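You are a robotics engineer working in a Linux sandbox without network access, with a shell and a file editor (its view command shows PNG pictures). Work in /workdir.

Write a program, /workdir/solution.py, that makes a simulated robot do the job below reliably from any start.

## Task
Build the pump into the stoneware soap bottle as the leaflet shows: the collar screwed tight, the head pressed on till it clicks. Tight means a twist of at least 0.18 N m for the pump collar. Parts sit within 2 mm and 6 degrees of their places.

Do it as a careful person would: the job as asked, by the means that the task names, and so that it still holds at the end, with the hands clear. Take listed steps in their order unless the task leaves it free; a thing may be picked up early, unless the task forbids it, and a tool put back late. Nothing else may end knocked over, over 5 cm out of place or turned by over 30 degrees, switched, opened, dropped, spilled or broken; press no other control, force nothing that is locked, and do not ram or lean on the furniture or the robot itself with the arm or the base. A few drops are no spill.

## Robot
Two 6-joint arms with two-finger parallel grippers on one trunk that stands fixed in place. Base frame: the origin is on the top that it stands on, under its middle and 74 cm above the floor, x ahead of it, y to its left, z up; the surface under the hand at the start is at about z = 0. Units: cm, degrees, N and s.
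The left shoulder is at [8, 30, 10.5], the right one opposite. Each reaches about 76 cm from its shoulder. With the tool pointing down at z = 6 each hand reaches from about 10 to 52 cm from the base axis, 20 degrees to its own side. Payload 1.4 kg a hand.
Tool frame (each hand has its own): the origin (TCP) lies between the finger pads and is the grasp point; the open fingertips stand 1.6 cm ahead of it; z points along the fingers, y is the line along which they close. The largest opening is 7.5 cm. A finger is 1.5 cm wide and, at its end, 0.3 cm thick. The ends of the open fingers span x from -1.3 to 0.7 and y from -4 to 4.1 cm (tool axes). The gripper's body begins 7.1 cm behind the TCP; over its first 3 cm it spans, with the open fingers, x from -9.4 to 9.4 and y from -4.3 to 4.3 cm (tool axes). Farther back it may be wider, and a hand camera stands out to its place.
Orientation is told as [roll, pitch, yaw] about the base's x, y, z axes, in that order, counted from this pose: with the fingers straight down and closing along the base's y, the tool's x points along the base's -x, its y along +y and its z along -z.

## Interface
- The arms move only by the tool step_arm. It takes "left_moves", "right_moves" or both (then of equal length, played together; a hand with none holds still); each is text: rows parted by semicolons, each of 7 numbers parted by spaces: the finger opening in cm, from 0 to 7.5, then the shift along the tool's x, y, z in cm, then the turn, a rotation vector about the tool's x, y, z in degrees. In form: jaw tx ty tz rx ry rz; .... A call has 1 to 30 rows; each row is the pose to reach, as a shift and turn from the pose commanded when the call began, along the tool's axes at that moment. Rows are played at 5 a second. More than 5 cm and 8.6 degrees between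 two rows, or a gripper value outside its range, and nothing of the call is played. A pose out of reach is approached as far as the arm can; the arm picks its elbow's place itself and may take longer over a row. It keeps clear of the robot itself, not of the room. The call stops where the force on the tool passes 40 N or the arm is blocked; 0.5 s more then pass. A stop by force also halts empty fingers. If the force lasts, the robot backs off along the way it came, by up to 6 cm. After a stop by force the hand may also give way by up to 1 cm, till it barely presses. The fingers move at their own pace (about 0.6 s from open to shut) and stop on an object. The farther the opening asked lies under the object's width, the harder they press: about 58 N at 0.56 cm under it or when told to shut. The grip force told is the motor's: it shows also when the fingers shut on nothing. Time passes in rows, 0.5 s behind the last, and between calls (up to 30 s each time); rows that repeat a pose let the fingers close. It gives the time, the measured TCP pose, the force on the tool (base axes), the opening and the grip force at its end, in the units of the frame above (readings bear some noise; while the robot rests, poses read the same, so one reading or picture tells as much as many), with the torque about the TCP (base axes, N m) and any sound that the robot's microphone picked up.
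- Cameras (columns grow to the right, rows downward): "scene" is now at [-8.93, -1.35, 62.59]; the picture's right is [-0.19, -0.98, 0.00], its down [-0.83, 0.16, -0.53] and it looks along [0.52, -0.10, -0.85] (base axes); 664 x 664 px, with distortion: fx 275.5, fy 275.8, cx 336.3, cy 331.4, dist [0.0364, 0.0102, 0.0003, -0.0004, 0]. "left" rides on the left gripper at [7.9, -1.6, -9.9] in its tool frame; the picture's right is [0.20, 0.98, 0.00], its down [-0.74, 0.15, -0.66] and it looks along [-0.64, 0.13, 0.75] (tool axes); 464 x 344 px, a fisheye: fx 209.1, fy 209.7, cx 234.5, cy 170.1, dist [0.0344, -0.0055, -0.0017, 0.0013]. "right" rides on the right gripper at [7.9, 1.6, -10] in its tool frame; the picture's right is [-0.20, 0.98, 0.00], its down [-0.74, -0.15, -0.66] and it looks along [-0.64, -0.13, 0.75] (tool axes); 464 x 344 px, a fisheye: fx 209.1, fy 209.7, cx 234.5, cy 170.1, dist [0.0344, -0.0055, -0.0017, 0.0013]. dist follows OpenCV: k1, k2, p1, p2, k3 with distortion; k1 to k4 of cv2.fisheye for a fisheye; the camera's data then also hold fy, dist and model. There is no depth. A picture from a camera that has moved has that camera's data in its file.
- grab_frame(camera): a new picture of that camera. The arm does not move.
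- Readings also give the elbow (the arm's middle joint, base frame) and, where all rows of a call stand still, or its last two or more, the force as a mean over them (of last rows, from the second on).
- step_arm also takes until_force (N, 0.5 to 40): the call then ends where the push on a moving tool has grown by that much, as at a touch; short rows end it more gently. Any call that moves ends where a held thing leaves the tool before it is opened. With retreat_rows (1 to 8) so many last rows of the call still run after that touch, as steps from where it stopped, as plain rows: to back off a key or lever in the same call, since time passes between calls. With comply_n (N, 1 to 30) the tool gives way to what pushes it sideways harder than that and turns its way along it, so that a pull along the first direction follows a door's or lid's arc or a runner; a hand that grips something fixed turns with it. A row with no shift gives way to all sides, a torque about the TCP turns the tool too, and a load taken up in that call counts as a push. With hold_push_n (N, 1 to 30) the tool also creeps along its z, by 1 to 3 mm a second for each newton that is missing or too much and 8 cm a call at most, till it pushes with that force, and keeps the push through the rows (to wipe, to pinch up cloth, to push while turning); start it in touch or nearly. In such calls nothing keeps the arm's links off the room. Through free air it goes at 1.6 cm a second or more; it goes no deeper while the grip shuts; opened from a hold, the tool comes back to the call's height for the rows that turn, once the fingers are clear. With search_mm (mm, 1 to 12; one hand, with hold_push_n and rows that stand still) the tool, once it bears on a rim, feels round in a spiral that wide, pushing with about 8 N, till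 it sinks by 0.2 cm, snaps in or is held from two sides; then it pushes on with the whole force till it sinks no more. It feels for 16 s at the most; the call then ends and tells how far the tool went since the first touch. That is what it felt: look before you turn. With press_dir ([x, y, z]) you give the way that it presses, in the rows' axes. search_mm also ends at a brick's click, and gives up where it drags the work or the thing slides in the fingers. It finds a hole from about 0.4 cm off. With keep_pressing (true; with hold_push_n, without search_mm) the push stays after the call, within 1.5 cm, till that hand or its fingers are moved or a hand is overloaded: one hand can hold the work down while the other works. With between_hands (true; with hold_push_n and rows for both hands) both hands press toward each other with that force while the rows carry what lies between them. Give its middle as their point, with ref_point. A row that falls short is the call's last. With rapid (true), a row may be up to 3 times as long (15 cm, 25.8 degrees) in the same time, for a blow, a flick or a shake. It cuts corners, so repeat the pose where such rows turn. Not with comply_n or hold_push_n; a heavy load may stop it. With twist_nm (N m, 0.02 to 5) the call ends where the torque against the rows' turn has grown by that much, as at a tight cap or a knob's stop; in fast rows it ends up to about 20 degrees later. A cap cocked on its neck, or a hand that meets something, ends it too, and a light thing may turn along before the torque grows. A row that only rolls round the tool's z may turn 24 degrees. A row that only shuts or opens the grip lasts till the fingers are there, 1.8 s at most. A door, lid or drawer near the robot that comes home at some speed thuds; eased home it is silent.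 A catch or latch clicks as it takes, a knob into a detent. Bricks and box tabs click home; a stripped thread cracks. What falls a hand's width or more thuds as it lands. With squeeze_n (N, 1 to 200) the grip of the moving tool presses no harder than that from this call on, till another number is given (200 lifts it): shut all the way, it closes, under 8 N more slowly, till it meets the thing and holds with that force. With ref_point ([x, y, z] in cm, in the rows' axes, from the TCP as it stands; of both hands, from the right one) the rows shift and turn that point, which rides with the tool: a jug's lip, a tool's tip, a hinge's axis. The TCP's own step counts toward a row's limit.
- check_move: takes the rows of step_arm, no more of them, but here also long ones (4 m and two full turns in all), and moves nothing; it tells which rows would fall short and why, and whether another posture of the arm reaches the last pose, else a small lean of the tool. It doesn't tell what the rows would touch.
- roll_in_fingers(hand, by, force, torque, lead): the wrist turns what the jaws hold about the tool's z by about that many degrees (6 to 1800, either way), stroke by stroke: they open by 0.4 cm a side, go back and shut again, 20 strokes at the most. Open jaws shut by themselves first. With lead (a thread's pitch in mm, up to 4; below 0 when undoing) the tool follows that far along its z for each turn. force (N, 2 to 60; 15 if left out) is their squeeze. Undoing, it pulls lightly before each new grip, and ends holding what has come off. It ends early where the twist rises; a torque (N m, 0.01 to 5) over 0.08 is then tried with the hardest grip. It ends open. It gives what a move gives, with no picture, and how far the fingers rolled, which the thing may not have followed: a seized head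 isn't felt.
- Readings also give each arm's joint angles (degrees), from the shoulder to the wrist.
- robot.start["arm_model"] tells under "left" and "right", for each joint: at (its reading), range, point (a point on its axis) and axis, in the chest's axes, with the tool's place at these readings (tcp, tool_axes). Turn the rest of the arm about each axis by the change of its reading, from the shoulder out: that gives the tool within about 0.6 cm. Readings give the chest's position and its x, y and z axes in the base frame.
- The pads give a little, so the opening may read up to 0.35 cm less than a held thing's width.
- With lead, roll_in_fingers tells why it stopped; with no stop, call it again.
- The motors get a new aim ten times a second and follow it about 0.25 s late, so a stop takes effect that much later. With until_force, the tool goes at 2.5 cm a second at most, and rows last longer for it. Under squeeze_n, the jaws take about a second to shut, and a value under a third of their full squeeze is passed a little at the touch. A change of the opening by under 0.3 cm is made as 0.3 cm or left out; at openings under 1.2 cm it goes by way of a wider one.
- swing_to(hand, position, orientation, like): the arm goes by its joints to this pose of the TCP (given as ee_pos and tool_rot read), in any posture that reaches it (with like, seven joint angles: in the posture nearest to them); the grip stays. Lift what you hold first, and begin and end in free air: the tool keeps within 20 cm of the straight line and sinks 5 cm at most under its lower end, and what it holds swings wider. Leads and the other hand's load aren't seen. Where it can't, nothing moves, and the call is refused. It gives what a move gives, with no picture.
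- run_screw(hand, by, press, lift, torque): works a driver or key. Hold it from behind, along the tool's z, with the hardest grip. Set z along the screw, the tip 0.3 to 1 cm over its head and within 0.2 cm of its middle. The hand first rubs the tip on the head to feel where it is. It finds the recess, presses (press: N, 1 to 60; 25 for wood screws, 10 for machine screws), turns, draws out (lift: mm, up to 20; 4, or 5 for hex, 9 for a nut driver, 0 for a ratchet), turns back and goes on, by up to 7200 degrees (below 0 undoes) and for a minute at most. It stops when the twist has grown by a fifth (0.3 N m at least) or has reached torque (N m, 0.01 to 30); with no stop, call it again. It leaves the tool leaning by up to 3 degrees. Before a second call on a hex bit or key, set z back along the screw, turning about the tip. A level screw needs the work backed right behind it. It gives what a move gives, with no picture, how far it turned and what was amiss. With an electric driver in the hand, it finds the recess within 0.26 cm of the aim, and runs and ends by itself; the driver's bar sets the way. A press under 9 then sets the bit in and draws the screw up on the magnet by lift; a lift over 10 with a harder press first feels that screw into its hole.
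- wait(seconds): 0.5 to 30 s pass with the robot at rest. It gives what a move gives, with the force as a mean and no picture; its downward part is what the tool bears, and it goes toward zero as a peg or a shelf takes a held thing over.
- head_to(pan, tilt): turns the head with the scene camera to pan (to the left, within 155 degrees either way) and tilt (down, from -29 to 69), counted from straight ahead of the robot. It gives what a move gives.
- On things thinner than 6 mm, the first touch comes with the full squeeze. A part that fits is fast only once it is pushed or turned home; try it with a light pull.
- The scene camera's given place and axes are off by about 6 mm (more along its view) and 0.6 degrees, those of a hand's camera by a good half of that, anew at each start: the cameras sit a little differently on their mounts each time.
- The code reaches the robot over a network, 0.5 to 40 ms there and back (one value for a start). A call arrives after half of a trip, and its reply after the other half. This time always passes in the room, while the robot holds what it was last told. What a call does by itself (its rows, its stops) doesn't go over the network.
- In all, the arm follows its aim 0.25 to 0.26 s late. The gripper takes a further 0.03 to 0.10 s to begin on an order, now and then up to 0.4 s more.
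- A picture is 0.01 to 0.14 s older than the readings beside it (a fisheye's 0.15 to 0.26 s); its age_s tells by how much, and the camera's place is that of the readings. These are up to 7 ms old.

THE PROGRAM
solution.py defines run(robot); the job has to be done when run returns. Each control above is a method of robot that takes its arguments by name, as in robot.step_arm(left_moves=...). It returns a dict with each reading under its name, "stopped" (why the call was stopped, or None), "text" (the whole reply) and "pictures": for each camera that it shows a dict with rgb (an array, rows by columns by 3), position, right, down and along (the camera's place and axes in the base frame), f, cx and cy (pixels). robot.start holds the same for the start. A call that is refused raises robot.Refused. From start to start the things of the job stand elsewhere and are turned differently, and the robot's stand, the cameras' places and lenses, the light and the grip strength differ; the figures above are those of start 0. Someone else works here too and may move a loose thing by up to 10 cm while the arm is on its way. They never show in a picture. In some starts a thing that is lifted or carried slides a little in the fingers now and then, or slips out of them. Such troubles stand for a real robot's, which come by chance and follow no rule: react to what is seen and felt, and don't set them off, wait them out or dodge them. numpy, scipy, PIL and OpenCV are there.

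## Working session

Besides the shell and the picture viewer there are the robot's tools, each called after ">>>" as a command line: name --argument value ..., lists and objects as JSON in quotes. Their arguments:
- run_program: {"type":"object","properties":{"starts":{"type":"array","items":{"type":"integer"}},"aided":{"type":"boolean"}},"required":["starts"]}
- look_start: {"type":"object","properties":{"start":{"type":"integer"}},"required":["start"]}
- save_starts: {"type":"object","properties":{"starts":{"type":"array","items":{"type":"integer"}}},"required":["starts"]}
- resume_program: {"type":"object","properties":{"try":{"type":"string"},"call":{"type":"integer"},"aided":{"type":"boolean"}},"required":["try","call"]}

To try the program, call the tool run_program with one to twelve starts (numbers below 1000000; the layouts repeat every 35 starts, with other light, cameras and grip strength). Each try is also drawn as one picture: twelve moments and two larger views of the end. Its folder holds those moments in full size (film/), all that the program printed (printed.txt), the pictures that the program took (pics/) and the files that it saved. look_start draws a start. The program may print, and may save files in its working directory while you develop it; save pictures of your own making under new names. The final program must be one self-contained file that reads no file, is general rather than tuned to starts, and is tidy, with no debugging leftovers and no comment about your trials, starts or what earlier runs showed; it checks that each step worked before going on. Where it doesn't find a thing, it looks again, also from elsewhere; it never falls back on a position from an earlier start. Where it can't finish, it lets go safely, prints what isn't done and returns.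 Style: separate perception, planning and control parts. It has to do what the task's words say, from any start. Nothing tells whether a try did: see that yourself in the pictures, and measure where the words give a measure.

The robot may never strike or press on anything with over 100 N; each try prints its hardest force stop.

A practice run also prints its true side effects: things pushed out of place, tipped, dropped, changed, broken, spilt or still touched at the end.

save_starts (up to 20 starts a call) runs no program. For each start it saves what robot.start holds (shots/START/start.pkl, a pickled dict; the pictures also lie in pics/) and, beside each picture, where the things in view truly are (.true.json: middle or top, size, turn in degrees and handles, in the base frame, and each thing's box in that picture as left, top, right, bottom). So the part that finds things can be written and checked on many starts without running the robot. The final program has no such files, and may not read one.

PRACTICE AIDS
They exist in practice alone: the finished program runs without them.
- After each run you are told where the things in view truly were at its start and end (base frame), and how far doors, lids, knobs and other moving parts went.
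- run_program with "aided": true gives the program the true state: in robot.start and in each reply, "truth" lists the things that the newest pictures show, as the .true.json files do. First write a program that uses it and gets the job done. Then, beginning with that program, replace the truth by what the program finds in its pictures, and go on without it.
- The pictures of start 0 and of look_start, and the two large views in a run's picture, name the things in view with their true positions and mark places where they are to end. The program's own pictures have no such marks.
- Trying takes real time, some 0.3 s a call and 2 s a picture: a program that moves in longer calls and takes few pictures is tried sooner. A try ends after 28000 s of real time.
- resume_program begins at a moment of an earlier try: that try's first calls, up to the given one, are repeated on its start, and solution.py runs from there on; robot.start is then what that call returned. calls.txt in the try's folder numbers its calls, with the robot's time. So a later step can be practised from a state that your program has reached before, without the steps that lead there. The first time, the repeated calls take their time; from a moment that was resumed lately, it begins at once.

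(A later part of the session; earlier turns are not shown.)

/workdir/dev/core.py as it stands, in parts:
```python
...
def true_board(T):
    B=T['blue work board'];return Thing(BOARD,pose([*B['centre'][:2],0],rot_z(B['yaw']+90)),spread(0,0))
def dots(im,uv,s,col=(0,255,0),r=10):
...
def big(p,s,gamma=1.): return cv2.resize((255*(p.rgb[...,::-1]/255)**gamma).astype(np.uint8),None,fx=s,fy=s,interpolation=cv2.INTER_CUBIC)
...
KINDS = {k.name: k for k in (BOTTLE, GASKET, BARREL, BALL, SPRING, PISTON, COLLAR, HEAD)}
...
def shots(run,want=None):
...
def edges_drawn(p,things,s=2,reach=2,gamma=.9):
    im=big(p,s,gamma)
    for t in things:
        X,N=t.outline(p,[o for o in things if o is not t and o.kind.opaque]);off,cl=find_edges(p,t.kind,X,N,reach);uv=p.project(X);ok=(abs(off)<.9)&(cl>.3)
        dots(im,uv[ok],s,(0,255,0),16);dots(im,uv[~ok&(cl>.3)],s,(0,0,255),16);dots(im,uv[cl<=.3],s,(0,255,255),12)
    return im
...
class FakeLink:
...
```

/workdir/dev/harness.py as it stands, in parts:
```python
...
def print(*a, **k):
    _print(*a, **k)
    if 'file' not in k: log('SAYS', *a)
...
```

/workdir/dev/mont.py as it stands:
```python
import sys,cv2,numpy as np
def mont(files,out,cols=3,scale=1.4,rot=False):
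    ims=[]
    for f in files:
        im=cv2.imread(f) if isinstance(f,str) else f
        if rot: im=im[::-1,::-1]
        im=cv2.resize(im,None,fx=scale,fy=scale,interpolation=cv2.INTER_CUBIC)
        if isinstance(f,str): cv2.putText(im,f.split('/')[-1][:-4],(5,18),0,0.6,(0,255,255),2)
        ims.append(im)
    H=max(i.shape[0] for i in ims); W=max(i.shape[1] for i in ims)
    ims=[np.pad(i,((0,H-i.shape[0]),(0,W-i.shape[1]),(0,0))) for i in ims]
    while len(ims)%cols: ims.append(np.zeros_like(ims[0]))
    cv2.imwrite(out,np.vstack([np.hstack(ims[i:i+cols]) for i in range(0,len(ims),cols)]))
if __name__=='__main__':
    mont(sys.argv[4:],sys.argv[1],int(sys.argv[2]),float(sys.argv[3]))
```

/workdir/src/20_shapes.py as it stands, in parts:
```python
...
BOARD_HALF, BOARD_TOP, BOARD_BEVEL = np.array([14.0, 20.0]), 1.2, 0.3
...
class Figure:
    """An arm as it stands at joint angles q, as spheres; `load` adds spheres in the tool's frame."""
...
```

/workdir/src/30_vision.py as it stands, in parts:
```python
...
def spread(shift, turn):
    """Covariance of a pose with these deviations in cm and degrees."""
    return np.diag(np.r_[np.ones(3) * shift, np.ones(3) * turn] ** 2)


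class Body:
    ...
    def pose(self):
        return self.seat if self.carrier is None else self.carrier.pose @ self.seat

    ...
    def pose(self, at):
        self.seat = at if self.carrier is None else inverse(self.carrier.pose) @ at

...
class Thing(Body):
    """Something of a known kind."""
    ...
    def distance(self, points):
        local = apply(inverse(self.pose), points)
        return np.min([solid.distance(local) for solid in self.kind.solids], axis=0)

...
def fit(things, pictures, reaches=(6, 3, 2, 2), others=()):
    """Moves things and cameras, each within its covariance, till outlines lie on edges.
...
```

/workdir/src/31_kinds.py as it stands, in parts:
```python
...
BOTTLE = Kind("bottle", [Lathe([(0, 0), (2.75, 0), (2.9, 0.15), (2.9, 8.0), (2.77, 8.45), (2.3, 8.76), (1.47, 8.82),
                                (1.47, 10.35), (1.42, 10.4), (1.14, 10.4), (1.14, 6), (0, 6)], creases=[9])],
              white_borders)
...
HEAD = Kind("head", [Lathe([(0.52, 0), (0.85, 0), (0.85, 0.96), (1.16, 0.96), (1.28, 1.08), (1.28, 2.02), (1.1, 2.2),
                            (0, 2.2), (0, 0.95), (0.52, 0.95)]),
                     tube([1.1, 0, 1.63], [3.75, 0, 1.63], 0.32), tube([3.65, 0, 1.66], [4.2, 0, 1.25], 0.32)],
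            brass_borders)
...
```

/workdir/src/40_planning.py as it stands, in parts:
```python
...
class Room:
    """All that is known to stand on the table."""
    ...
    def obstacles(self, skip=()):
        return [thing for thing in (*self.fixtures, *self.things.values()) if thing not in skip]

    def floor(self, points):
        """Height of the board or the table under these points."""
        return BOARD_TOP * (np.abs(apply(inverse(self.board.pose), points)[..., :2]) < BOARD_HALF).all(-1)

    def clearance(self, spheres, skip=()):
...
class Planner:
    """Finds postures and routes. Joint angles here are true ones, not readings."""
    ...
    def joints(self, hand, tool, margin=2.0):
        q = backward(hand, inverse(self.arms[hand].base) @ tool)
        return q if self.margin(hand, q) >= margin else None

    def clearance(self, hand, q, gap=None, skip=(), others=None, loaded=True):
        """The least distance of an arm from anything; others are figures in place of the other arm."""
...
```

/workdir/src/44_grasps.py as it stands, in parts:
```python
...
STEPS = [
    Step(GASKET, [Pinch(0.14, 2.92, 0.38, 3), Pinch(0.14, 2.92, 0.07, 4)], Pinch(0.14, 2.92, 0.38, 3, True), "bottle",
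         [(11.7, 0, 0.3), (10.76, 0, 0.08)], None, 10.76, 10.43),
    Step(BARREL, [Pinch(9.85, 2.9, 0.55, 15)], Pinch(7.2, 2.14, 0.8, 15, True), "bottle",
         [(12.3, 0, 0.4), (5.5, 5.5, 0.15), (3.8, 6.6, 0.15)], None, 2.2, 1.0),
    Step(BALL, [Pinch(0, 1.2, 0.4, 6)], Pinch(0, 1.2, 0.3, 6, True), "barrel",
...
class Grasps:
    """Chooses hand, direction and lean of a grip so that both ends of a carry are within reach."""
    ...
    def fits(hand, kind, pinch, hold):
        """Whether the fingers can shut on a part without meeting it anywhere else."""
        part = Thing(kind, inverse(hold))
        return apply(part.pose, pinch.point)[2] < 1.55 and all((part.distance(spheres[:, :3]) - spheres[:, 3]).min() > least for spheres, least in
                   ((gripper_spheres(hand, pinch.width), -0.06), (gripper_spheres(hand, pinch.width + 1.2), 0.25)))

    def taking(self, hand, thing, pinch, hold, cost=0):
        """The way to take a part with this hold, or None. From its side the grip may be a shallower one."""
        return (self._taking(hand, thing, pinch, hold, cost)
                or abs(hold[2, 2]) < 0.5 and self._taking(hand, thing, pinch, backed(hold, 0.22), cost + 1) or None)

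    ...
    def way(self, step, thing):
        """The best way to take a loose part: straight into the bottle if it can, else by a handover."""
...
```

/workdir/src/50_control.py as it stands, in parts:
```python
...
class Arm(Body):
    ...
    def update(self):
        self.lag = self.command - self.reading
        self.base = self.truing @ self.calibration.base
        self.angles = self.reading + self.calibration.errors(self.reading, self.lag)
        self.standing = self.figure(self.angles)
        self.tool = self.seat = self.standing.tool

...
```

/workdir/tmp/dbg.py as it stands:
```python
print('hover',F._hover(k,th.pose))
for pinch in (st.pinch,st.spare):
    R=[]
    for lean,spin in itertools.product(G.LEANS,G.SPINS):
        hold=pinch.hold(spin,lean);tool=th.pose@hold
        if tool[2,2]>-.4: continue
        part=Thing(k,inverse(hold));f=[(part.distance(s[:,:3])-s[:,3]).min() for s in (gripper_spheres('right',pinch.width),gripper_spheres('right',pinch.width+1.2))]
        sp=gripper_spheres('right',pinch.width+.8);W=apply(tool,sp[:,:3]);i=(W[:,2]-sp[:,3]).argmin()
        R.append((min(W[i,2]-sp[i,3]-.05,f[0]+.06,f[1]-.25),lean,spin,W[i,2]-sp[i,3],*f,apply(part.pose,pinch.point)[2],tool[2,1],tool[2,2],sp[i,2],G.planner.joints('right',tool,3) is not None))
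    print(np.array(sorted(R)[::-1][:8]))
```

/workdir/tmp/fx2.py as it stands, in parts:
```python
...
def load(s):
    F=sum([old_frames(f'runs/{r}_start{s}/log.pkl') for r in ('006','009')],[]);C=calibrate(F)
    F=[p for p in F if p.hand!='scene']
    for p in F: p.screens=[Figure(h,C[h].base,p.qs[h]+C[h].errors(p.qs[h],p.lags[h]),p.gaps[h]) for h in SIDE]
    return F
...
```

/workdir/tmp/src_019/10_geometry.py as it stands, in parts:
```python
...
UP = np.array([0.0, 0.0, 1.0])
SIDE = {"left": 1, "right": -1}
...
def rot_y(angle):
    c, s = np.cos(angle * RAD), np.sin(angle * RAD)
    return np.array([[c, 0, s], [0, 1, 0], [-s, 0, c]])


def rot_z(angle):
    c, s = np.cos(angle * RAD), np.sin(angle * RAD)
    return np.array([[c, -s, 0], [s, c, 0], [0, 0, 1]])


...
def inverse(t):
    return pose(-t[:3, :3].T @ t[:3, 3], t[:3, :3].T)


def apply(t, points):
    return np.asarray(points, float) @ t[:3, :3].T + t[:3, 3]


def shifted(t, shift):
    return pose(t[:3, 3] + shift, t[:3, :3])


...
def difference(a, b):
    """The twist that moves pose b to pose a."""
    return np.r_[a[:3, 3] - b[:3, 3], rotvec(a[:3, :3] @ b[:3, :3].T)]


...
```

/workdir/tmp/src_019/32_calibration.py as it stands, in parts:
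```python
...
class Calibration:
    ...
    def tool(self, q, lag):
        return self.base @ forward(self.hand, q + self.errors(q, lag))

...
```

View /workdir/tmp/o.png

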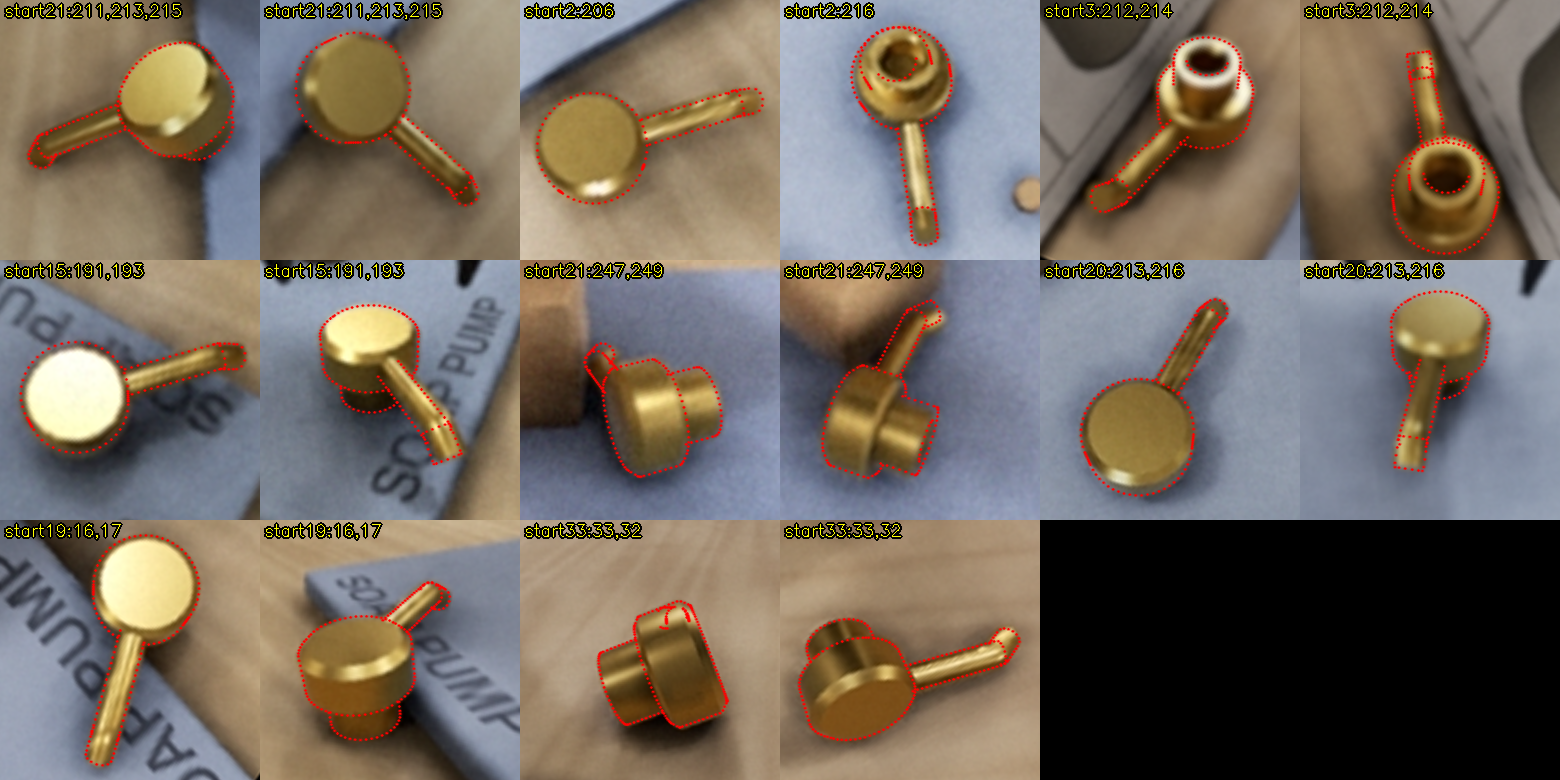

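```bash
cd /workdir; grep "^\[62[0-6] " runs/021_start21/log.txt | cut -c1-330 | grep -v "far: 1'\]$" | head; python3 - <<'E'
import pickle,numpy as np
np.set_printoptions(precision=1,suppress=True,linewidth=200)
T=pickle.load(open('runs/021_start21/trace.pkl','rb'))['trace']
for c,n,d in T:
    if 610<=c<=627: v=d['left'];print(c,n,v[0],v[0]-v[1],v[2],v[4])
E
cat tmp/g4.py; python3 - <<'E'
import sys; sys.path.insert(0,'/workdir/dev')
from core import *
P=shots('021_start21',lambda i,s:i in(237,243,245,247))
cv2.imwrite('tmp/o.png',np.hstack([cv2.resize(big(p,1),(464,344)) if p.camera!='scene' else cv2.resize(big(p,1)[200:400,200:470],(464,344)) for p in P]))
E
```

```text
[623 962s] before grip head pad off [ 0.86 -1.38 -0.04] gap 2.97 q [-48.  18.  15.  53.   7.  97.] lag [ 0.07  1.69  0.04  2.36 -0.22 -0.48]
[625 966s] SAYS the fingers did not get hold of the head
611 step_arm [-55.2  24.    3.5  72.9  16.4 113.4] [-0.2  1.7 -2.8  0.9  1.2 -0.1] [-1.4  2.1 -0.2] 2.97
613 step_arm [-48.1  16.1  13.2  58.9  10.1  96.4] [ 0.4  1.3 -0.9  0.1  1.   0.1] [-0.7 -0.1  0.6] 2.97
615 step_arm [-48.   17.2  16.   53.8  10.3  95.1] [ 0.5  2.2  0.5 -3.7  0.9 -0.9] [-3.5  0.7  6.4] 2.94
616 step_arm [-48.5  17.6  15.6  53.3   9.6  94.8] [ 0.2  2.5  0.1 -3.8  0.1 -0.8] [-1.5  0.7  6.8] 2.94
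617 step_arm [-48.1  17.7  15.6  53.1   9.6  95.5] [ 0.4  2.6  0.  -4.  -0.  -0.2] [-2.7 -0.3  8.3] 2.94
618 step_arm [-48.5  17.8  15.6  53.    9.6  95.5] [ 0.1  2.4  0.1 -3.1 -0.7 -0.1] [-1.9  1.1  7.8] 2.94
619 step_arm [-48.5  18.   15.6  52.9   8.9  95.5] [ 0.1  2.6  0.1 -2.9 -1.3 -0.1] [-2.7  1.4  7.7] 2.94
620 step_arm [-48.5  18.1  15.6  52.8   8.9  95.5] [ 0.1  2.7  0.  -2.8 -1.3 -0.1] [-3.3  0.9  8.1] 2.94
621 step_arm [-48.6  18.2  15.6  52.7   8.8  95.5] [ 0.1  2.8  0.1 -2.8 -1.4 -0.1] [-4.4  0.9  9.3] 2.94
622 step_arm [-48.6  18.2  15.6  52.6   8.5  95.5] [ 0.2  2.8  0.  -1.4 -1.8 -0.1] [-1.8  0.2  7. ] 2.97
623 step_arm [-48.6  18.3  15.6  52.5   8.7  95.5] [ 0.1  1.7  0.   2.4 -0.2 -0.5] [ 0.5 -1.1  2.8] 2.97
624 step_arm [-48.6  18.3  15.6  52.5   8.7  95.5] [ 0.1  1.4 -0.   1.8  0.2 -1.1] [ 0.6 -2.   4.9] 2.42
625 step_arm [-48.6  18.3  15.6  52.5   8.7  95.5] [ 0.2  1.4  0.   2.   0.1 -1.2] [-0.2 -0.5 -0.3] 3.01
626 step_arm [-48.8  16.9  15.6  50.5   8.6  96.7] [0. 0. 0. 0. 0. 0.] [-0.1  0.   0. ] 3.01
627 step_arm [-49.9  13.6  10.2  57.4   8.9  95.2] [-0.3  1.8 -7.7  4.3  0.2 -0.6] [-0.5  0.5 -1.9] 3.01
# planning on the finder's results from stored surveys
import sys; sys.path.insert(0,'/workdir/dev')
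from core import *
import core
core.note=lambda *a:0
F=None
for r in sys.argv[1:]:
    A=shots(r,lambda i,s:i<45);P=[p for p in A if p.tag=='survey'];P=[p for h in SIDE for p in [p for p in P if p.camera==h][:3]];sc=[p for p in A if p.camera=='scene'][:2][-1]
    L=FakeLink(A[0]);E=Eyes(L);room=E.room=Room(A[0].board);F=F or Finder(E);F.eyes=E;F.room=room;F.latest={}
    for h,a in L.arms.items():
        a.truing=P[-1].s['arms'][h]['base']@inverse(a.calibration.base);a.update()
    F.find_leaflet(sc);F.find(BOTTLE,[sc]);o=r[4:]
    for k in PEG_SEATS: room.expect_on_peg(k)
    for k in LOOKS:
        if k.name not in room.things: F.find(k,[sc]+P)
    G=Grasps(Planner(room,L.arms))
    for st in STEPS:
        k=st.kind;th=room.things[k.name]
        m=apply(th.pose,k.middle);C=sorted([p for p in A if p.camera!='scene' and p.sees(apply(th.pose,k.shell)).mean()>.9 and np.linalg.norm(p.eye-m)<27 and p.tag not in('gasket','barrel')],key=lambda p:np.linalg.norm(p.eye-m))[:2]
        if C and k not in PEG_SEATS: 
            keep={h:a.truing for h,a in L.arms.items()};F.confirm(th,C)
            for h,a in L.arms.items(): a.truing=keep[h];a.update()
        t=time.time();w=G.way(st,th)
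        o+=' | %s t%.0f '%(k.name[:3],angle_between(th.axis,UP))+('NONE' if w is None else '%s%.1f%s'%(w.hand[0],w.cost,'' if w.pinch in st.pinches else 'H'))+(' %.0fs'%(time.time()-t) if time.time()-t>3 else '')
        if w is None and os.environ.get('DBG'): exec(open('tmp/dbg.py').read())
        if k is not COLLAR: del room.things[k.name]
    print(o)
```

View /workdir/tmp/o.png

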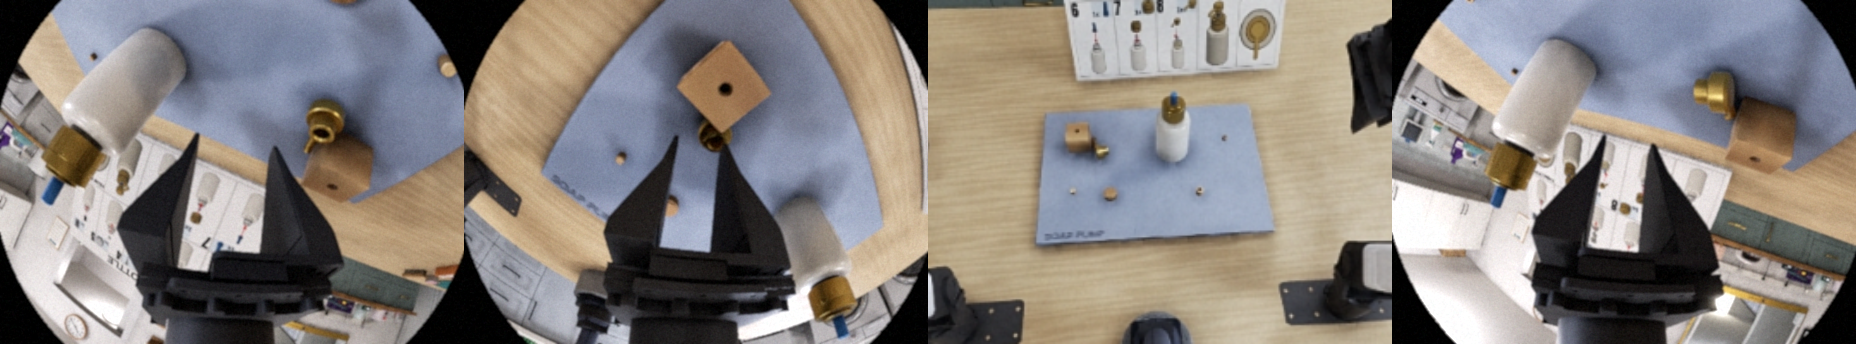

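```bash
cd /workdir; cat > tmp/k1.py <<'E'
import sys; sys.path.insert(0,'/workdir/dev')
from core import *
import core
core.note=lambda *a:0
P=shots('021_start21',lambda i,s:i in(243,249));p=P[0]
L=FakeLink(p);room=Room(p.board)
for n,t in p.s['things'].items(): room.things[n]=Thing(KINDS[n],t)
T=pickle.load(open('runs/021_start21/trace.pkl','rb'))['trace']
a=p.s['arms']['left'];off=a['angles']-a['reading']
for c,n,d in T:
    if c in(613,615,621):
        f=Figure('left',a['base'],d['left'][1]+off,3.0);S=f.spheres;print(c,f.tool[:3,3],f.tool[:3,2],f.tool[:3,0])
        for th in room.obstacles():
            g=th.distance(S[:,:3])-S[:,3]
            if g.min()<2.5: print('   ',th.kind.name,'%.2f'%g.min(),apply(inverse(f.tool),S[g.argmin(),:3]),S[g.argmin(),3], 'nearest shell',apply(inverse(f.tool),apply(th.pose,th.kind.shell))[np.argmin(np.linalg.norm(apply(th.pose,th.kind.shell)-S[g.argmin(),:3],axis=1))])
print(room.things['head'].pose)
E
python3 tmp/k1.py; grep -n "pump head" -c runs/021_start21/log.txt; grep "^\[6[01][0-9] " runs/021_start21/log.txt | grep -v "stops so far: 1'\]$" | tail -4 | cut -c1-200; sed -n 112,170p src/10_geometry.py
```

```text
613 [35.84  9.67  5.64] [ 0.09  0.1  -0.99] [0.81 0.57 0.13]
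    block 0.75 [0.53 1.65 1.45] 0.15 nearest shell [1.41 1.1  0.99]
    head 0.57 [-0.55  1.65  1.45] 0.15 nearest shell [-0.7   1.35  2.15]
615 [35.73  9.89  4.95] [ 0.09  0.11 -0.99] [0.81 0.58 0.13]
    block 0.52 [0.53 1.65 1.45] 0.15 nearest shell [1.46 1.32 0.3 ]
    head -0.15 [-0.55  1.65  1.45] 0.15 nearest shell [-0.65  1.58  1.44]
621 [36.34  9.45  4.82] [ 0.11  0.1  -0.99] [0.8  0.58 0.15]
    block 0.97 [0.53 1.65 1.45] 0.15 nearest shell [1.23 0.62 0.2 ]
    head 0.05 [-0.19  1.65  1.45] 0.15 nearest shell [0.12 1.43 1.45]
[[ 0.99  0.1   0.   36.78]
 [ 0.1  -0.99  0.    9.05]
 [ 0.   -0.   -1.    3.38]
 [ 0.    0.    0.    1.  ]]
0
[610 943s]   measured #92 pics [237, 239, 241] | head 0.52/378 t179.7 err [ 0.02  0.32 -0.01] T180
[610 943s] WAY head cost 4.0 left spare lean 172 open 3.0 cpu 140
[614 951s]   measured #93 pics [243] | head 0.37/80 t179.6 err [ 0.07  0.32 -0.03] T180
[614 951s] fill head 0.93588614 0.22482045
    """Twists at origin (as columns) of turns by one degree about these lines."""
    return np.hstack([np.cross(axes, origin - points) * RAD, axes]).T


JOINT_LOW = np.array([-148.0, -88, -88, -88, -88, -118])
JOINT_HIGH = np.array([148.0, 118, 85, 88, 88, 118])
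TOOL_DOWN = np.diag([-1.0, 1.0, -1.0])
FLANGE_TO_TOOL = np.array([[0.0, 0, 1], [0, 1, 0], [-1, 0, 0]])
UPPER_ARM, FOREARM, WRIST = 26.4, np.array([24.5, 0, 6.0]), 7.4
WRIST_TO_TCP = np.array([4.4, 0, 16.63])


def shoulder(hand):
    return np.array([6.0, 30.0 * SIDE[hand], 10.5])


def chain(hand, q):
    """Points on the joints' axes, those axes, and the tool's pose."""
    r0 = rot_z(q[0])
    r1, r2, r3 = (r0 @ rot_y(a) for a in np.cumsum(q[1:4]))
    r4 = r3 @ rot_z(q[4])
    tool = r4 @ rot_x(q[5]) @ FLANGE_TO_TOOL
    points = shoulder(hand) + np.cumsum(
        [np.zeros(3), r0[:, 0] * 2, r1[:, 2] * UPPER_ARM, r2 @ FOREARM, r3[:, 0] * WRIST, np.zeros(3)], axis=0)
    axes = np.array([UP, r0[:, 1], r0[:, 1], r0[:, 1], r3[:, 2], r4[:, 0]])
    return points, axes, pose(points[5] + tool @ WRIST_TO_TCP, tool)


def forward(hand, q):
    return chain(hand, q)[2]


def backward(hand, t):
    """Joint angles of a tool pose (elbow up), or None beyond the arm's length."""
    wrist = t[:3, 3] - t[:3, :3] @ WRIST_TO_TCP - shoulder(hand)
    yaw = heading(wrist)
    m = rot_z(-yaw) @ t[:3, :3] @ FLANGE_TO_TOOL.T
    pitch = np.arctan2(-m[2, 0], m[0, 0])
    out = np.hypot(wrist[0], wrist[1]) - 2 - WRIST * np.cos(pitch)
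    up = wrist[2] + WRIST * np.sin(pitch)
    fore = np.hypot(FOREARM[0], FOREARM[2])
    cosine = (out ** 2 + up ** 2 - UPPER_ARM ** 2 - fore ** 2) / (2 * UPPER_ARM * fore)
    if abs(cosine) > 1:
        return None
    bend = np.arccos(cosine)
    lift = np.arctan2(out, up) - np.arctan2(fore * np.sin(bend), UPPER_ARM + fore * cosine)
    elbow = bend - np.arctan2(FOREARM[0], FOREARM[2])
    return np.array([yaw * RAD, lift, elbow, pitch - lift - elbow, np.arcsin(np.clip(m[1, 0], -1, 1)),
                     np.arctan2(-m[1, 2], m[1, 1])]) / RAD


def joint_margin(q):
    return -99.0 if q is None else min((q - JOINT_LOW).min(), (JOINT_HIGH - q).min())


def sweep(change):
    """About how many cm the hand travels, at most, when its joints change by so many degrees."""
    return np.abs(change) @ [45, 45, 40, 26, 19, 12] * RAD
```

```bash
cd /workdir; cat > tmp/k2.py <<'E'
import sys; sys.path.insert(0,'/workdir/dev')
from core import *
F=pickle.load(open('runs/021_start21/trace.pkl','rb'))['fits']
p=shots('021_start21',lambda i,s:i==243)[0]
print(difference(F[93]['pictures'][0][1],p.pose),np.sqrt(np.diag(p.cov)),p.s['support'],p.s['arms']['left']['angles'],p.s['arms']['left']['reading'],p.s['arms']['left']['lag'])
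print(p.tool[:3,3],p.screens[0].tool[:3,3],F[93]['things'][0][1][:3,3])
cv2.imwrite('tmp/o.png',edges_drawn(p,[p.board,Thing(HEAD,F[93]['things'][0][1])]+Room(p.board).fixtures,2))
E
python3 tmp/k2.py; cat src/32_calibration.py
```

```text
[-0.02  0.    0.01 -0.   -0.01  0.01] [0.04 0.03 0.04 0.07 0.09 0.07] 95.44347826086957 [-48.21  16.    13.26  62.24   6.97  96.96] [-48.45  14.73  14.18  58.77   9.12  96.31] [ 0.35  1.32 -0.94  0.15  0.99  0.06]
[35.84  9.67  5.64] [35.84  9.67  5.64] [36.83  9.05  3.36]


# ======================================================================================
# PERCEPTION 2: where the hands and their cameras truly are
# ======================================================================================

CAMERA_MOUNT = {"left": pose([7.91, -1.64, -10.0], rot([-34.36, -27.96, 74.69])),
                "right": pose([7.88, 1.63, -9.92], rot([-29.50, -36.24, 96.81]))}
STIFFNESS = np.array([1.4, 1.4, 1.4, 0.17, 0.17, 0.17])  # N m a degree
PLAY_TORQUE = np.array([0.3, 0.3, 0.3, 0.1, 0.1, 0.1])  # N m that take up a joint's play


def weight_torques(hand, q):
    points, axes, tool = chain(hand, q)
    middles = np.vstack([points[0], (points[1:4] + points[2:5]) / 2, points[4], apply(tool, [-3.5, 0, -9])])
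    masses = np.triu(np.tile([0, 1.47, 0.98, 0.47, 0.4, 0.7], (6, 1)))
    levers = masses @ middles - masses.sum(1, keepdims=True) * points
    return (np.cross(levers, -0.0981 * UP) * axes).sum(1)


class Calibration:
    """Learns from pictures of the board how an arm differs from its readings: the seat of its
    base and of its camera, and each joint's offset, sag and play. `lag` is command less reading."""

    MEAN = np.r_[0, 0, -0.2, 0, -0.8, np.zeros(8), 0.4, -0.4, 0, 0, 0,
                 0, 0.02, 0.02, 0.3, 0.24, 0.2, 0.15, 0.15, 0.1, 0.15, 0.2, 0.27]
    DEVIATION = np.r_[3, 2, 1.5, 0.4, 0.5, 0.7, 0.45, 0.35, 0.5, [0.3] * 3, 0.5, 0.8, 0.7, 3.5, 2.0, 3.0,
                      0.01, 0.05, 0.08, 0.18, 0.15, 0.1, 0.06, 0.1, 0.08, 0.07, 0.07, 0.1]
    START_DOUBT = np.array([0.9, 0.6, 0.2])  # how far the TCP may be from its first reading

    def __init__(self, hand, start):
        self.hand, self.start = hand, start
        self.values = self.MEAN.copy()
        self.sightings, self.finger_sightings = [], []
        self._solve()

    @property
    def base(self):
        return pose(shoulder(self.hand) + self.values[:3], rot(self.values[3:6])) @ pose(-shoulder(self.hand))

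    @property
    def mount(self):
        return moved(CAMERA_MOUNT[self.hand], self.values[6:12])

    def _terms(self, q, lag):
        weight = weight_torques(self.hand, q)
        return np.hstack([np.eye(6), np.diag(weight), np.diag(np.tanh((weight - STIFFNESS * lag) / PLAY_TORQUE))])

    def errors(self, q, lag):
        """True joint angles less their readings."""
        return self._terms(q, lag) @ self.values[12:]

    def tool(self, q, lag):
        return self.base @ forward(self.hand, q + self.errors(q, lag))

    def _riding(self, q, terms, seat):
        """The pose of something seated on the tool, its rates by the values, and its scatter."""
        points, axes, tool = chain(self.hand, q + terms @ self.values[12:])
        base = self.base
        points, axes, tool = apply(base, points), axes @ base[:3, :3].T, base @ tool
        place = tool @ seat
        by_joint = twists_about(axes, points, place[:3, 3])
        rates = np.hstack([np.eye(6, 3), twists_about(np.eye(3), points[:1], place[:3, 3]),
                           np.kron(np.eye(2), tool[:3, :3]), by_joint @ terms])
        return place, rates, by_joint @ by_joint.T * 0.07 ** 2 + spread(0.015, 0.03)

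    def camera(self, q, lag):
        """The camera's pose and its covariance."""
        camera, rates, scatter = self._riding(q, self._terms(q, lag), self.mount)
        return camera, rates @ self.cov @ rates.T + scatter

    @staticmethod
    def _evidence(picture, expected, cov):
        """What a fit has added to a camera's expected pose: a matrix and a vector of information."""
        before = np.linalg.inv(cov)
        return picture.pose, np.linalg.inv(picture.cov) - before, before @ difference(picture.pose, expected)

    def learn_board(self, q, lag, picture, expected, cov):
        self.sightings.append((q, self._terms(q, lag), *self._evidence(picture, expected, cov)))
        self._solve()

    def learn_fingers(self, picture, expected, cov):
        self.finger_sightings.append(self._evidence(picture, expected, cov))
        self._solve()

    def _solve(self):
        for _ in range(3 if len(self.sightings) < 8 else 1):
            information = np.diag(self.DEVIATION ** -2.0)
            pull = information @ (self.MEAN - self.values)
            tool, rates, _ = self._riding(self.start, self._terms(self.start, 0), np.eye(4))
            rates[:, 6:12] = 0
            weighted = rates[:3].T / self.START_DOUBT ** 2
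            information += weighted @ rates[:3]
            pull += weighted @ (forward(self.hand, self.start) - tool)[:3, 3]
            for seen, matrix, vector in self.finger_sightings:
                share = 1 / len(self.finger_sightings)
                information[6:12, 6:12] += share * matrix
                pull[6:12] += share * (vector - matrix @ difference(self.mount, seen))
            for q, terms, seen, matrix, vector in self.sightings:
                camera, rates, scatter = self._riding(q, terms, self.mount)
                soften = np.linalg.inv(np.eye(6) + matrix @ scatter)
                force = soften @ (vector - matrix @ difference(camera, seen))
                trust = 1 if len(self.sightings) < 8 else 1 / (1 + force @ scatter @ force / 15)
                information += trust * rates.T @ soften @ matrix @ rates
                pull += trust * rates.T @ force
            self.cov = np.linalg.inv(information)
            self.values = self.values + self.cov @ pull
```

View /workdir/tmp/o.png

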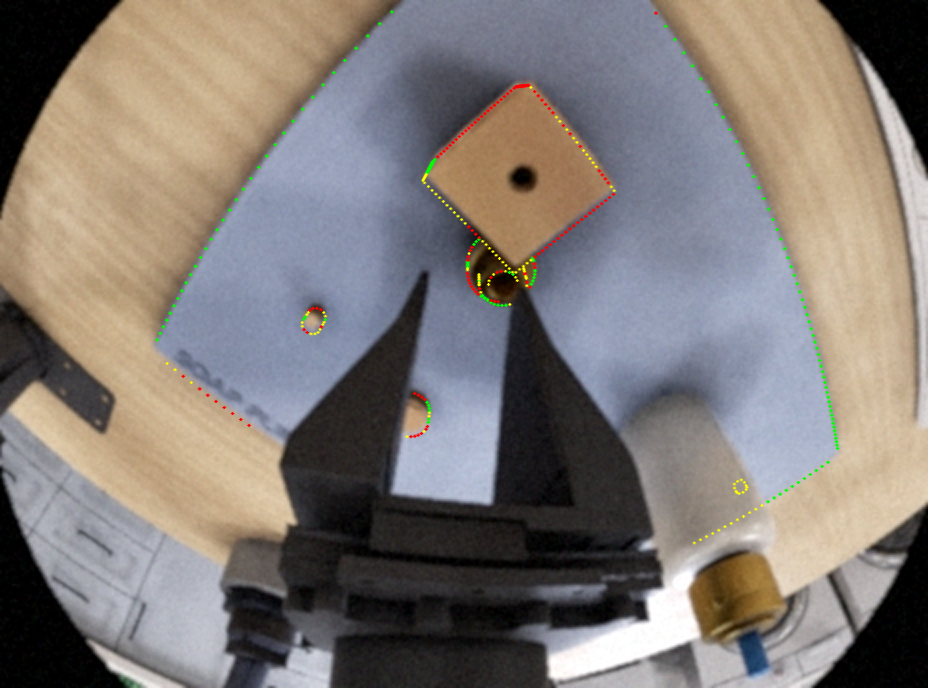

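```bash
cd /workdir; cat > tmp/k3.py <<'E'
import sys; sys.path.insert(0,'/workdir/dev')
from core import *
import core
core.note=lambda *a:0
p=shots('021_start21',lambda i,s:i==243)[0]
room=Room(p.board)
for n,t in p.s['things'].items(): room.things[n]=Thing(KINDS[n],t)
p0=p.pose
for sp,reaches,things in ((spread(.5,1.5),(20,10,5,3,2),[]),(spread(.5,1.5),(20,10,5,3,2),room.fixtures[:1]),(spread(.15,.4),(10,5,3,2),[])):
    p.pose,p.cov=p0,sp
    fit([p.board]+things,[p],reaches,[o for o in room.obstacles() if o not in things]);print(difference(p.pose,p0),p.board.support,p.board.points,(p.pose@inverse(p.s['arms']['left']['mount']))[:3,3],np.sqrt(np.diag(p.cov)))
cv2.imwrite('tmp/o.png',edges_drawn(p,[p.board]+room.fixtures,2))
print(p.truth['blue work board'])
S=pickle.load(open('runs/021_start21/shots.pkl','rb'));print(S[0]['truth']['blue work board'])
E
python3 tmp/k3.py; sed -n 1,100p src/20_shapes.py | grep -n "class Slab" -A28
```

```text
[ 0.17  0.06 -0.04 -0.17  0.68  0.14] 0.9482758620689655 113 [35.89  9.69  5.67] [0.16 0.08 0.11 0.22 0.39 0.1 ]
[-0.15 -0.09  0.19  0.14 -0.06  0.13] 0.9217391304347826 112 [35.72  9.6   5.81] [0.04 0.04 0.03 0.16 0.15 0.1 ]
[ 0.02  0.01  0.05 -0.03  0.3   0.16] 0.9478260869565217 112 [35.82  9.67  5.71] [0.09 0.05 0.06 0.15 0.22 0.1 ]
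{'name': 'blue work board', 'centre': [32.2, -1.1, 2.4], 'size': [40.0, 28.0, 4.8], 'yaw': -90.0, 'tilt': 0, 'foot_top_z': [0.0, 4.8], 'call': 614}
{'name': 'blue work board', 'centre': [32.2, -1.2, 2.4], 'size': [40.0, 28.0, 4.8], 'yaw': -90.0, 'tilt': 0, 'foot_top_z': [0.0, 4.8], 'call': 0}
```

View /workdir/tmp/o.png

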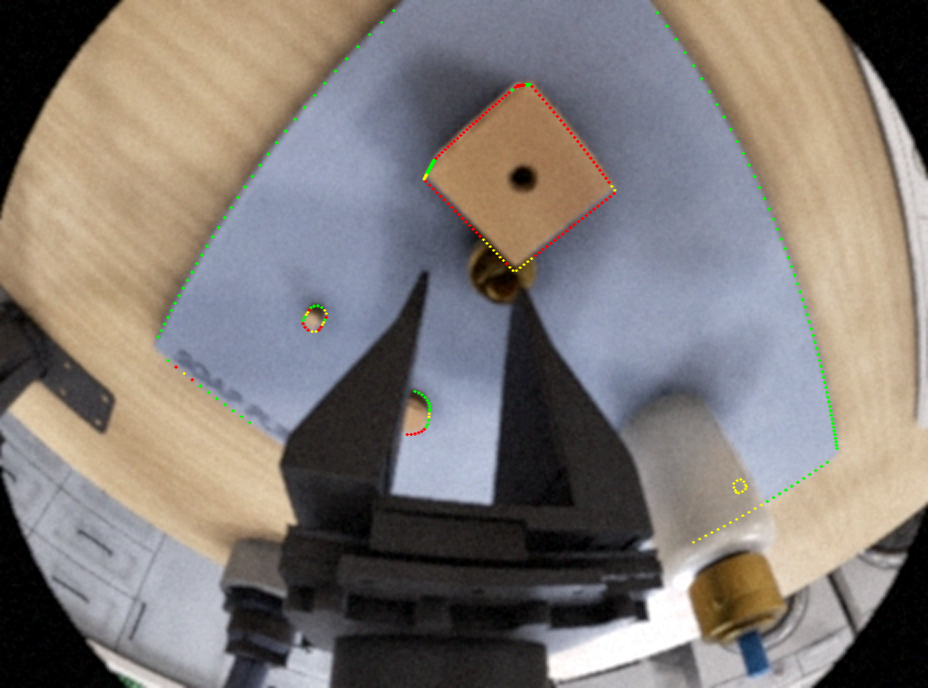

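```bash
cd /workdir; cat > tmp/m1.py <<'E'
# random resting poses: is there a way to take the part?
import sys; sys.path.insert(0,'/workdir/dev')
from core import *
import core
core.note=lambda *a:0
N=int(sys.argv[1]);names=sys.argv[2:]
R=['021_start0','021_start21','021_start3','021_start33','020_start8','021_start12']
S=[shots(r,lambda i,s:i==30)[0] for r in R]
LIES={'gasket':[(0,0)],'ball':[(0,0)],'barrel':[(86,0)],'spring':[(90,0),(90,0),(0,0)],'piston':[(94,0),(94,0),(0,0),(180,0)],'collar':[(90,0),(0,0),(180,0)],'head':[(90,90),(70,90),(70,270),(0,0),(180,0)]}
for name in names:
    st=[s for s in STEPS if s.name==name][0];k=st.kind;out=[]
    for i in range(N):
        rng=np.random.default_rng(i);p=S[i%len(S)];L=FakeLink(p);room=Room(p.board);room.leaflet=p.board.pose@pose([19,0,0],rot_y(20))
        for h,a in L.arms.items(): a.truing=p.s['arms'][h]['base']@inverse(a.calibration.base);a.update()
        order=[s.name for s in STEPS];b=Thing(BOTTLE,p.s['things']['bottle']);room.things['bottle']=b
        for n,t in p.s['things'].items():
            if n in order and order.index(n)>order.index(name): room.things[n]=Thing(KINDS[n],t)
        for s in STEPS[:order.index(name)]: room.things[s.name]=Thing(s.kind,shifted(b.pose,UP*s.seat))
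        while 1:
            tilt,spin=LIES[name][i//len(S)%len(LIES[name])] if 0 else LIES[name][i%len(LIES[name])]
            T=pose(apply(p.board.pose,rng.uniform(-1,1,3)*[18,26,0]),rot_z(rng.uniform(0,360))@rot_y(tilt)@rot_z(spin))
            sh=apply(T,k.shell);fl=room.floor(sh)
            if fl.min()!=fl.max(): continue
            T=shifted(T,UP*(fl[0]-sh[:,2].min()));sh=apply(T,k.shell)
            if min(o.distance(sh).min() for o in room.obstacles())>0.05 and room.clearance(np.c_[sh+UP*.2,0*sh[:,0]],room.obstacles())>0.1: break
        th=room.things[name]=Thing(k,T);G=Grasps(Planner(room,L.arms));t=time.time();w=G.way(st,th)
        near=min(o.distance(sh).min() for o in room.obstacles([th]));edge=(np.abs(apply(inverse(p.board.pose),sh)[:,:2])-BOARD_HALF).max(1).min()
        out.append('%d:t%d'%(i,tilt)+(' NONE(%.0f,%.0f near %.1f edge %.1f)'%(*T[:2,3],near,edge) if w is None else ' %.0f%s'%(w.cost,'' if w.pinch in st.pinches else 'H' if w.pinch is st.spare else 'X'))+(' %.0fs'%(time.time()-t) if time.time()-t>8 else ''))
    print(name,sum('NONE' in o for o in out),'/',N,' | '.join(out),flush=True)
E
(OMP_NUM_THREADS=1 python3 tmp/m1.py 30 head spring ball gasket > tmp/m1a.txt 2>&1 &) ; OMP_NUM_THREADS=1 timeout 560 python3 tmp/m1.py 30 piston collar barrel > tmp/m1b.txt 2>&1; cat tmp/m1a.txt tmp/m1b.txt
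```

```text
head 2 / 30 0:t90 7H | 1:t70 5 | 2:t70 5 | 3:t0 0 | 4:t180 4H | 5:t90 6H | 6:t70 4 | 7:t70 4 | 8:t0 0 | 9:t180 4H | 10:t90 4H | 11:t70 6 | 12:t70 4 | 13:t0 0 | 14:t180 3H | 15:t90 4H | 16:t70 9H | 17:t70 NONE(37,-33 near 8.1 edge 2.5) | 18:t0 0 | 19:t180 3H | 20:t90 8H | 21:t70 NONE(39,7 near 1.1 edge -5.3) | 22:t70 4 | 23:t0 0 | 24:t180 4H | 25:t90 4H | 26:t70 4 | 27:t70 4 | 28:t0 0 | 29:t180 4H
spring 4 / 30 0:t90 NONE(36,-10 near 0.7 edge -8.7) | 1:t90 1 | 2:t0 0 | 3:t90 2 | 4:t90 NONE(44,-2 near 6.5 edge 1.6) | 5:t0 0 | 6:t90 1 | 7:t90 1 | 8:t0 0 | 9:t90 NONE(12,-1 near 9.6 edge 0.7) | 10:t90 NONE(45,-18 near 2.1 edge 1.8) | 11:t0 0 | 12:t90 1 | 13:t90 1 | 14:t0 0 | 15:t90 2 | 16:t90 3 | 17:t0 0 | 18:t90 2 | 19:t90 1 | 20:t0 0 | 21:t90 5 | 22:t90 4 | 23:t0 0 | 24:t90 5H | 25:t90 2 | 26:t0 0 | 27:t90 2 | 28:t90 10H | 29:t0 0
piston 0 / 30 0:t94 1 | 1:t94 1 | 2:t0 0 | 3:t180 4H | 4:t94 7H | 5:t94 2 | 6:t0 0 | 7:t180 4H | 8:t94 1 | 9:t94 2 | 10:t0 0 | 11:t180 4H | 12:t94 1 | 13:t94 1 | 14:t0 0 | 15:t180 4H | 16:t94 2 | 17:t94 1 | 18:t0 0 | 19:t180 4H | 20:t94 1 | 21:t94 5 | 22:t0 0 | 23:t180 4H | 24:t94 1 | 25:t94 1 | 26:t0 0 | 27:t180 4H | 28:t94 8H | 29:t94 1
collar 0 / 30 0:t90 1 | 1:t0 0 | 2:t180 3H | 3:t90 4 | 4:t0 1 | 5:t180 4H | 6:t90 0 | 7:t0 1 | 8:t180 4H | 9:t90 1 | 10:t0 1 | 11:t180 4H | 12:t90 0 | 13:t0 0 | 14:t180 3H | 15:t90 0 | 16:t0 1 | 17:t180 4H | 18:t90 1 | 19:t0 0 | 20:t180 3H | 21:t90 2 | 22:t0 0 | 23:t180 4H | 24:t90 1 | 25:t0 0 | 26:t180 3H | 27:t90 0 | 28:t0 0 | 29:t180 4H
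barrel 1 / 30 0:t86 1 | 1:t86 1 | 2:t86 0 | 3:t86 1 | 4:t86 3 | 5:t86 0 | 6:t86 5H | 7:t86 0 | 8:t86 0 | 9:t86 4 | 10:t86 1 | 11:t86 4H | 12:t86 0 | 13:t86 0 | 14:t86 3 | 15:t86 0 | 16:t86 0 | 17:t86 3 | 18:t86 NONE(30,14 near 0.5 edge -8.9) | 19:t86 0 | 20:t86 0 | 21:t86 2 | 22:t86 0 | 23:t86 1 | 24:t86 1 | 25:t86 0 | 26:t86 2 | 27:t86 2 | 28:t86 1 | 29:t86 1
```

```bash
cd /workdir; sleep 60; cat tmp/m1a.txt | tail -2 | cut -c1-900; python3 - <<'E'
s=open('/workdir/tmp/m1.py').read()
s=s.replace("    for i in range(N):\n","    for i in (range(N) if not os.environ.get('I') else map(int,os.environ['I'].split(','))):\n")
s=s.replace("        near=min(","""        if w is None and os.environ.get('I'):
            from collections import Counter
            for pn,pinch in (('main',st.pinches[-1]),('spare',st.spare)):
                C=Counter();best=(-9,)
                for hand,lean,spin in itertools.product(SIDE,G.LEANS,G.SPINS):
                    hold=pinch.hold(spin,lean);tool=T@hold
                    if tool[2,2]>-.4: continue
                    if not G.fits(hand,k,pinch,hold): C['fits']+=1;continue
                    q=G.planner.joints(hand,tool,3)
                    if q is None or G.planner.joints(hand,shifted(tool,UP*2.2),3) is None: C['reach']+=1;continue
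                    c=G.planner.clearance(hand,q,pinch.width+.8,[th],others=(),loaded=False);best=max(best,(round(c,2),hand,lean,spin))
                    C['room' if c<.35 else 'ok' if G.taking(hand,th,pinch,hold) else 'other']+=1
                print('  ',name,i,pn,dict(C),best)
        near=min(""")
open('/workdir/tmp/m1.py','w').write(s)
E
I=0,4,9,10 python3 tmp/m1.py 30 spring | cut -c1-200;  I=17,21 python3 tmp/m1.py 30 head | cut -c1-200; I=18 python3 tmp/m1.py 30 barrel | cut -c1-200
```

```text
spring 4 / 30 0:t90 NONE(36,-10 near 0.7 edge -8.7) | 1:t90 1 | 2:t0 0 | 3:t90 2 | 4:t90 NONE(44,-2 near 6.5 edge 1.6) | 5:t0 0 | 6:t90 1 | 7:t90 1 | 8:t0 0 | 9:t90 NONE(12,-1 near 9.6 edge 0.7) | 10:t90 NONE(45,-18 near 2.1 edge 1.8) | 11:t0 0 | 12:t90 1 | 13:t90 1 | 14:t0 0 | 15:t90 2 | 16:t90 3 | 17:t0 0 | 18:t90 2 | 19:t90 1 | 20:t0 0 | 21:t90 5 | 22:t90 4 | 23:t0 0 | 24:t90 5H | 25:t90 2 | 26:t0 0 | 27:t90 2 | 28:t90 10H | 29:t0 0
ball 1 / 30 0:t0 1 | 1:t0 1 | 2:t0 1 | 3:t0 1 | 4:t0 1 | 5:t0 1 | 6:t0 1 | 7:t0 NONE(38,19 near 5.1 edge 0.1) | 8:t0 1 | 9:t0 1 | 10:t0 1 | 11:t0 1 | 12:t0 1 | 13:t0 1 | 14:t0 1 | 15:t0 1 | 16:t0 2 | 17:t0 1 | 18:t0 1 | 19:t0 1 | 20:t0 1 | 21:t0 2 | 22:t0 1 | 23:t0 1 | 24:t0 1 | 25:t0 1 | 26:t0 1 | 27:t0 1 | 28:t0 1 | 29:t0 1
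   spring 0 main {'room': 85, 'reach': 343} (np.float64(0.31), 'right', np.float64(120.0), np.int64(0))
   spring 0 spare {'reach': 273, 'room': 155} (np.float64(0.25), 'right', np.float64(-82.5), np.int64(180))
   spring 4 main {'room': 100, 'reach': 328} (np.float64(-0.36), 'left', np.float64(120.0), np.int64(0))
   spring 4 spare {'reach': 263, 'room': 165} (np.float64(0.31), 'left', np.float64(-60.0), np.int64(180))
   spring 9 main {'room': 206, 'reach': 222} (np.float64(0.33), 'left', np.float64(-67.5), np.int64(180))
   spring 9 spare {'reach': 204, 'room': 222, 'ok': 2} (np.float64(0.42), 'left', np.float64(-97.5), np.int64(180))
   spring 10 main {'room': 107, 'reach': 321} (np.float64(-0.14), 'right', np.float64(120.0), np.int64(0))
   spring 10 spare {'reach': 310, 'room': 118} (np.float64(0.31), 'right', np.float64(-60.0), np.int64(180))
spring 4 / 30 0:t90 NONE(36,-10 near 0.7 edge -8.7) | 4:t90 NONE(44,-2 near 6.5 edge 1.6) | 9:t90 NONE(12,-1 near 9.6 edge 0.7) 8s | 10:t90 NONE(45,-18 near 2.1 edge 1.8)
   head 17 main {'reach': 159, 'fits': 402, 'room': 31} (np.float64(-0.01), 'right', np.float64(52.5), np.int64(135))
   head 17 spare {'fits': 226, 'reach': 78, 'room': 20} (np.float64(0.12), 'right', np.float64(90.0), np.int64(255))
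   head 21 main {'room': 22, 'fits': 402, 'reach': 168} (np.float64(-0.17), 'left', np.float64(60.0), np.int64(210))
   head 21 spare {'fits': 226, 'reach': 58, 'room': 40} (np.float64(-1.04), 'left', np.float64(90.0), np.int64(120))
head 2 / 30 17:t70 NONE(37,-33 near 8.1 edge 2.5) | 21:t70 NONE(39,7 near 1.1 edge -5.3)
   barrel 18 main {'room': 72, 'reach': 384} (np.float64(0.08), 'left', np.float64(67.5), np.int64(330))
   barrel 18 spare {'fits': 60, 'reach': 214, 'room': 130} (np.float64(0.2), 'left', np.float64(67.5), np.int64(345))
barrel 1 / 30 18:t86 NONE(30,14 near 0.5 edge -8.9)
```

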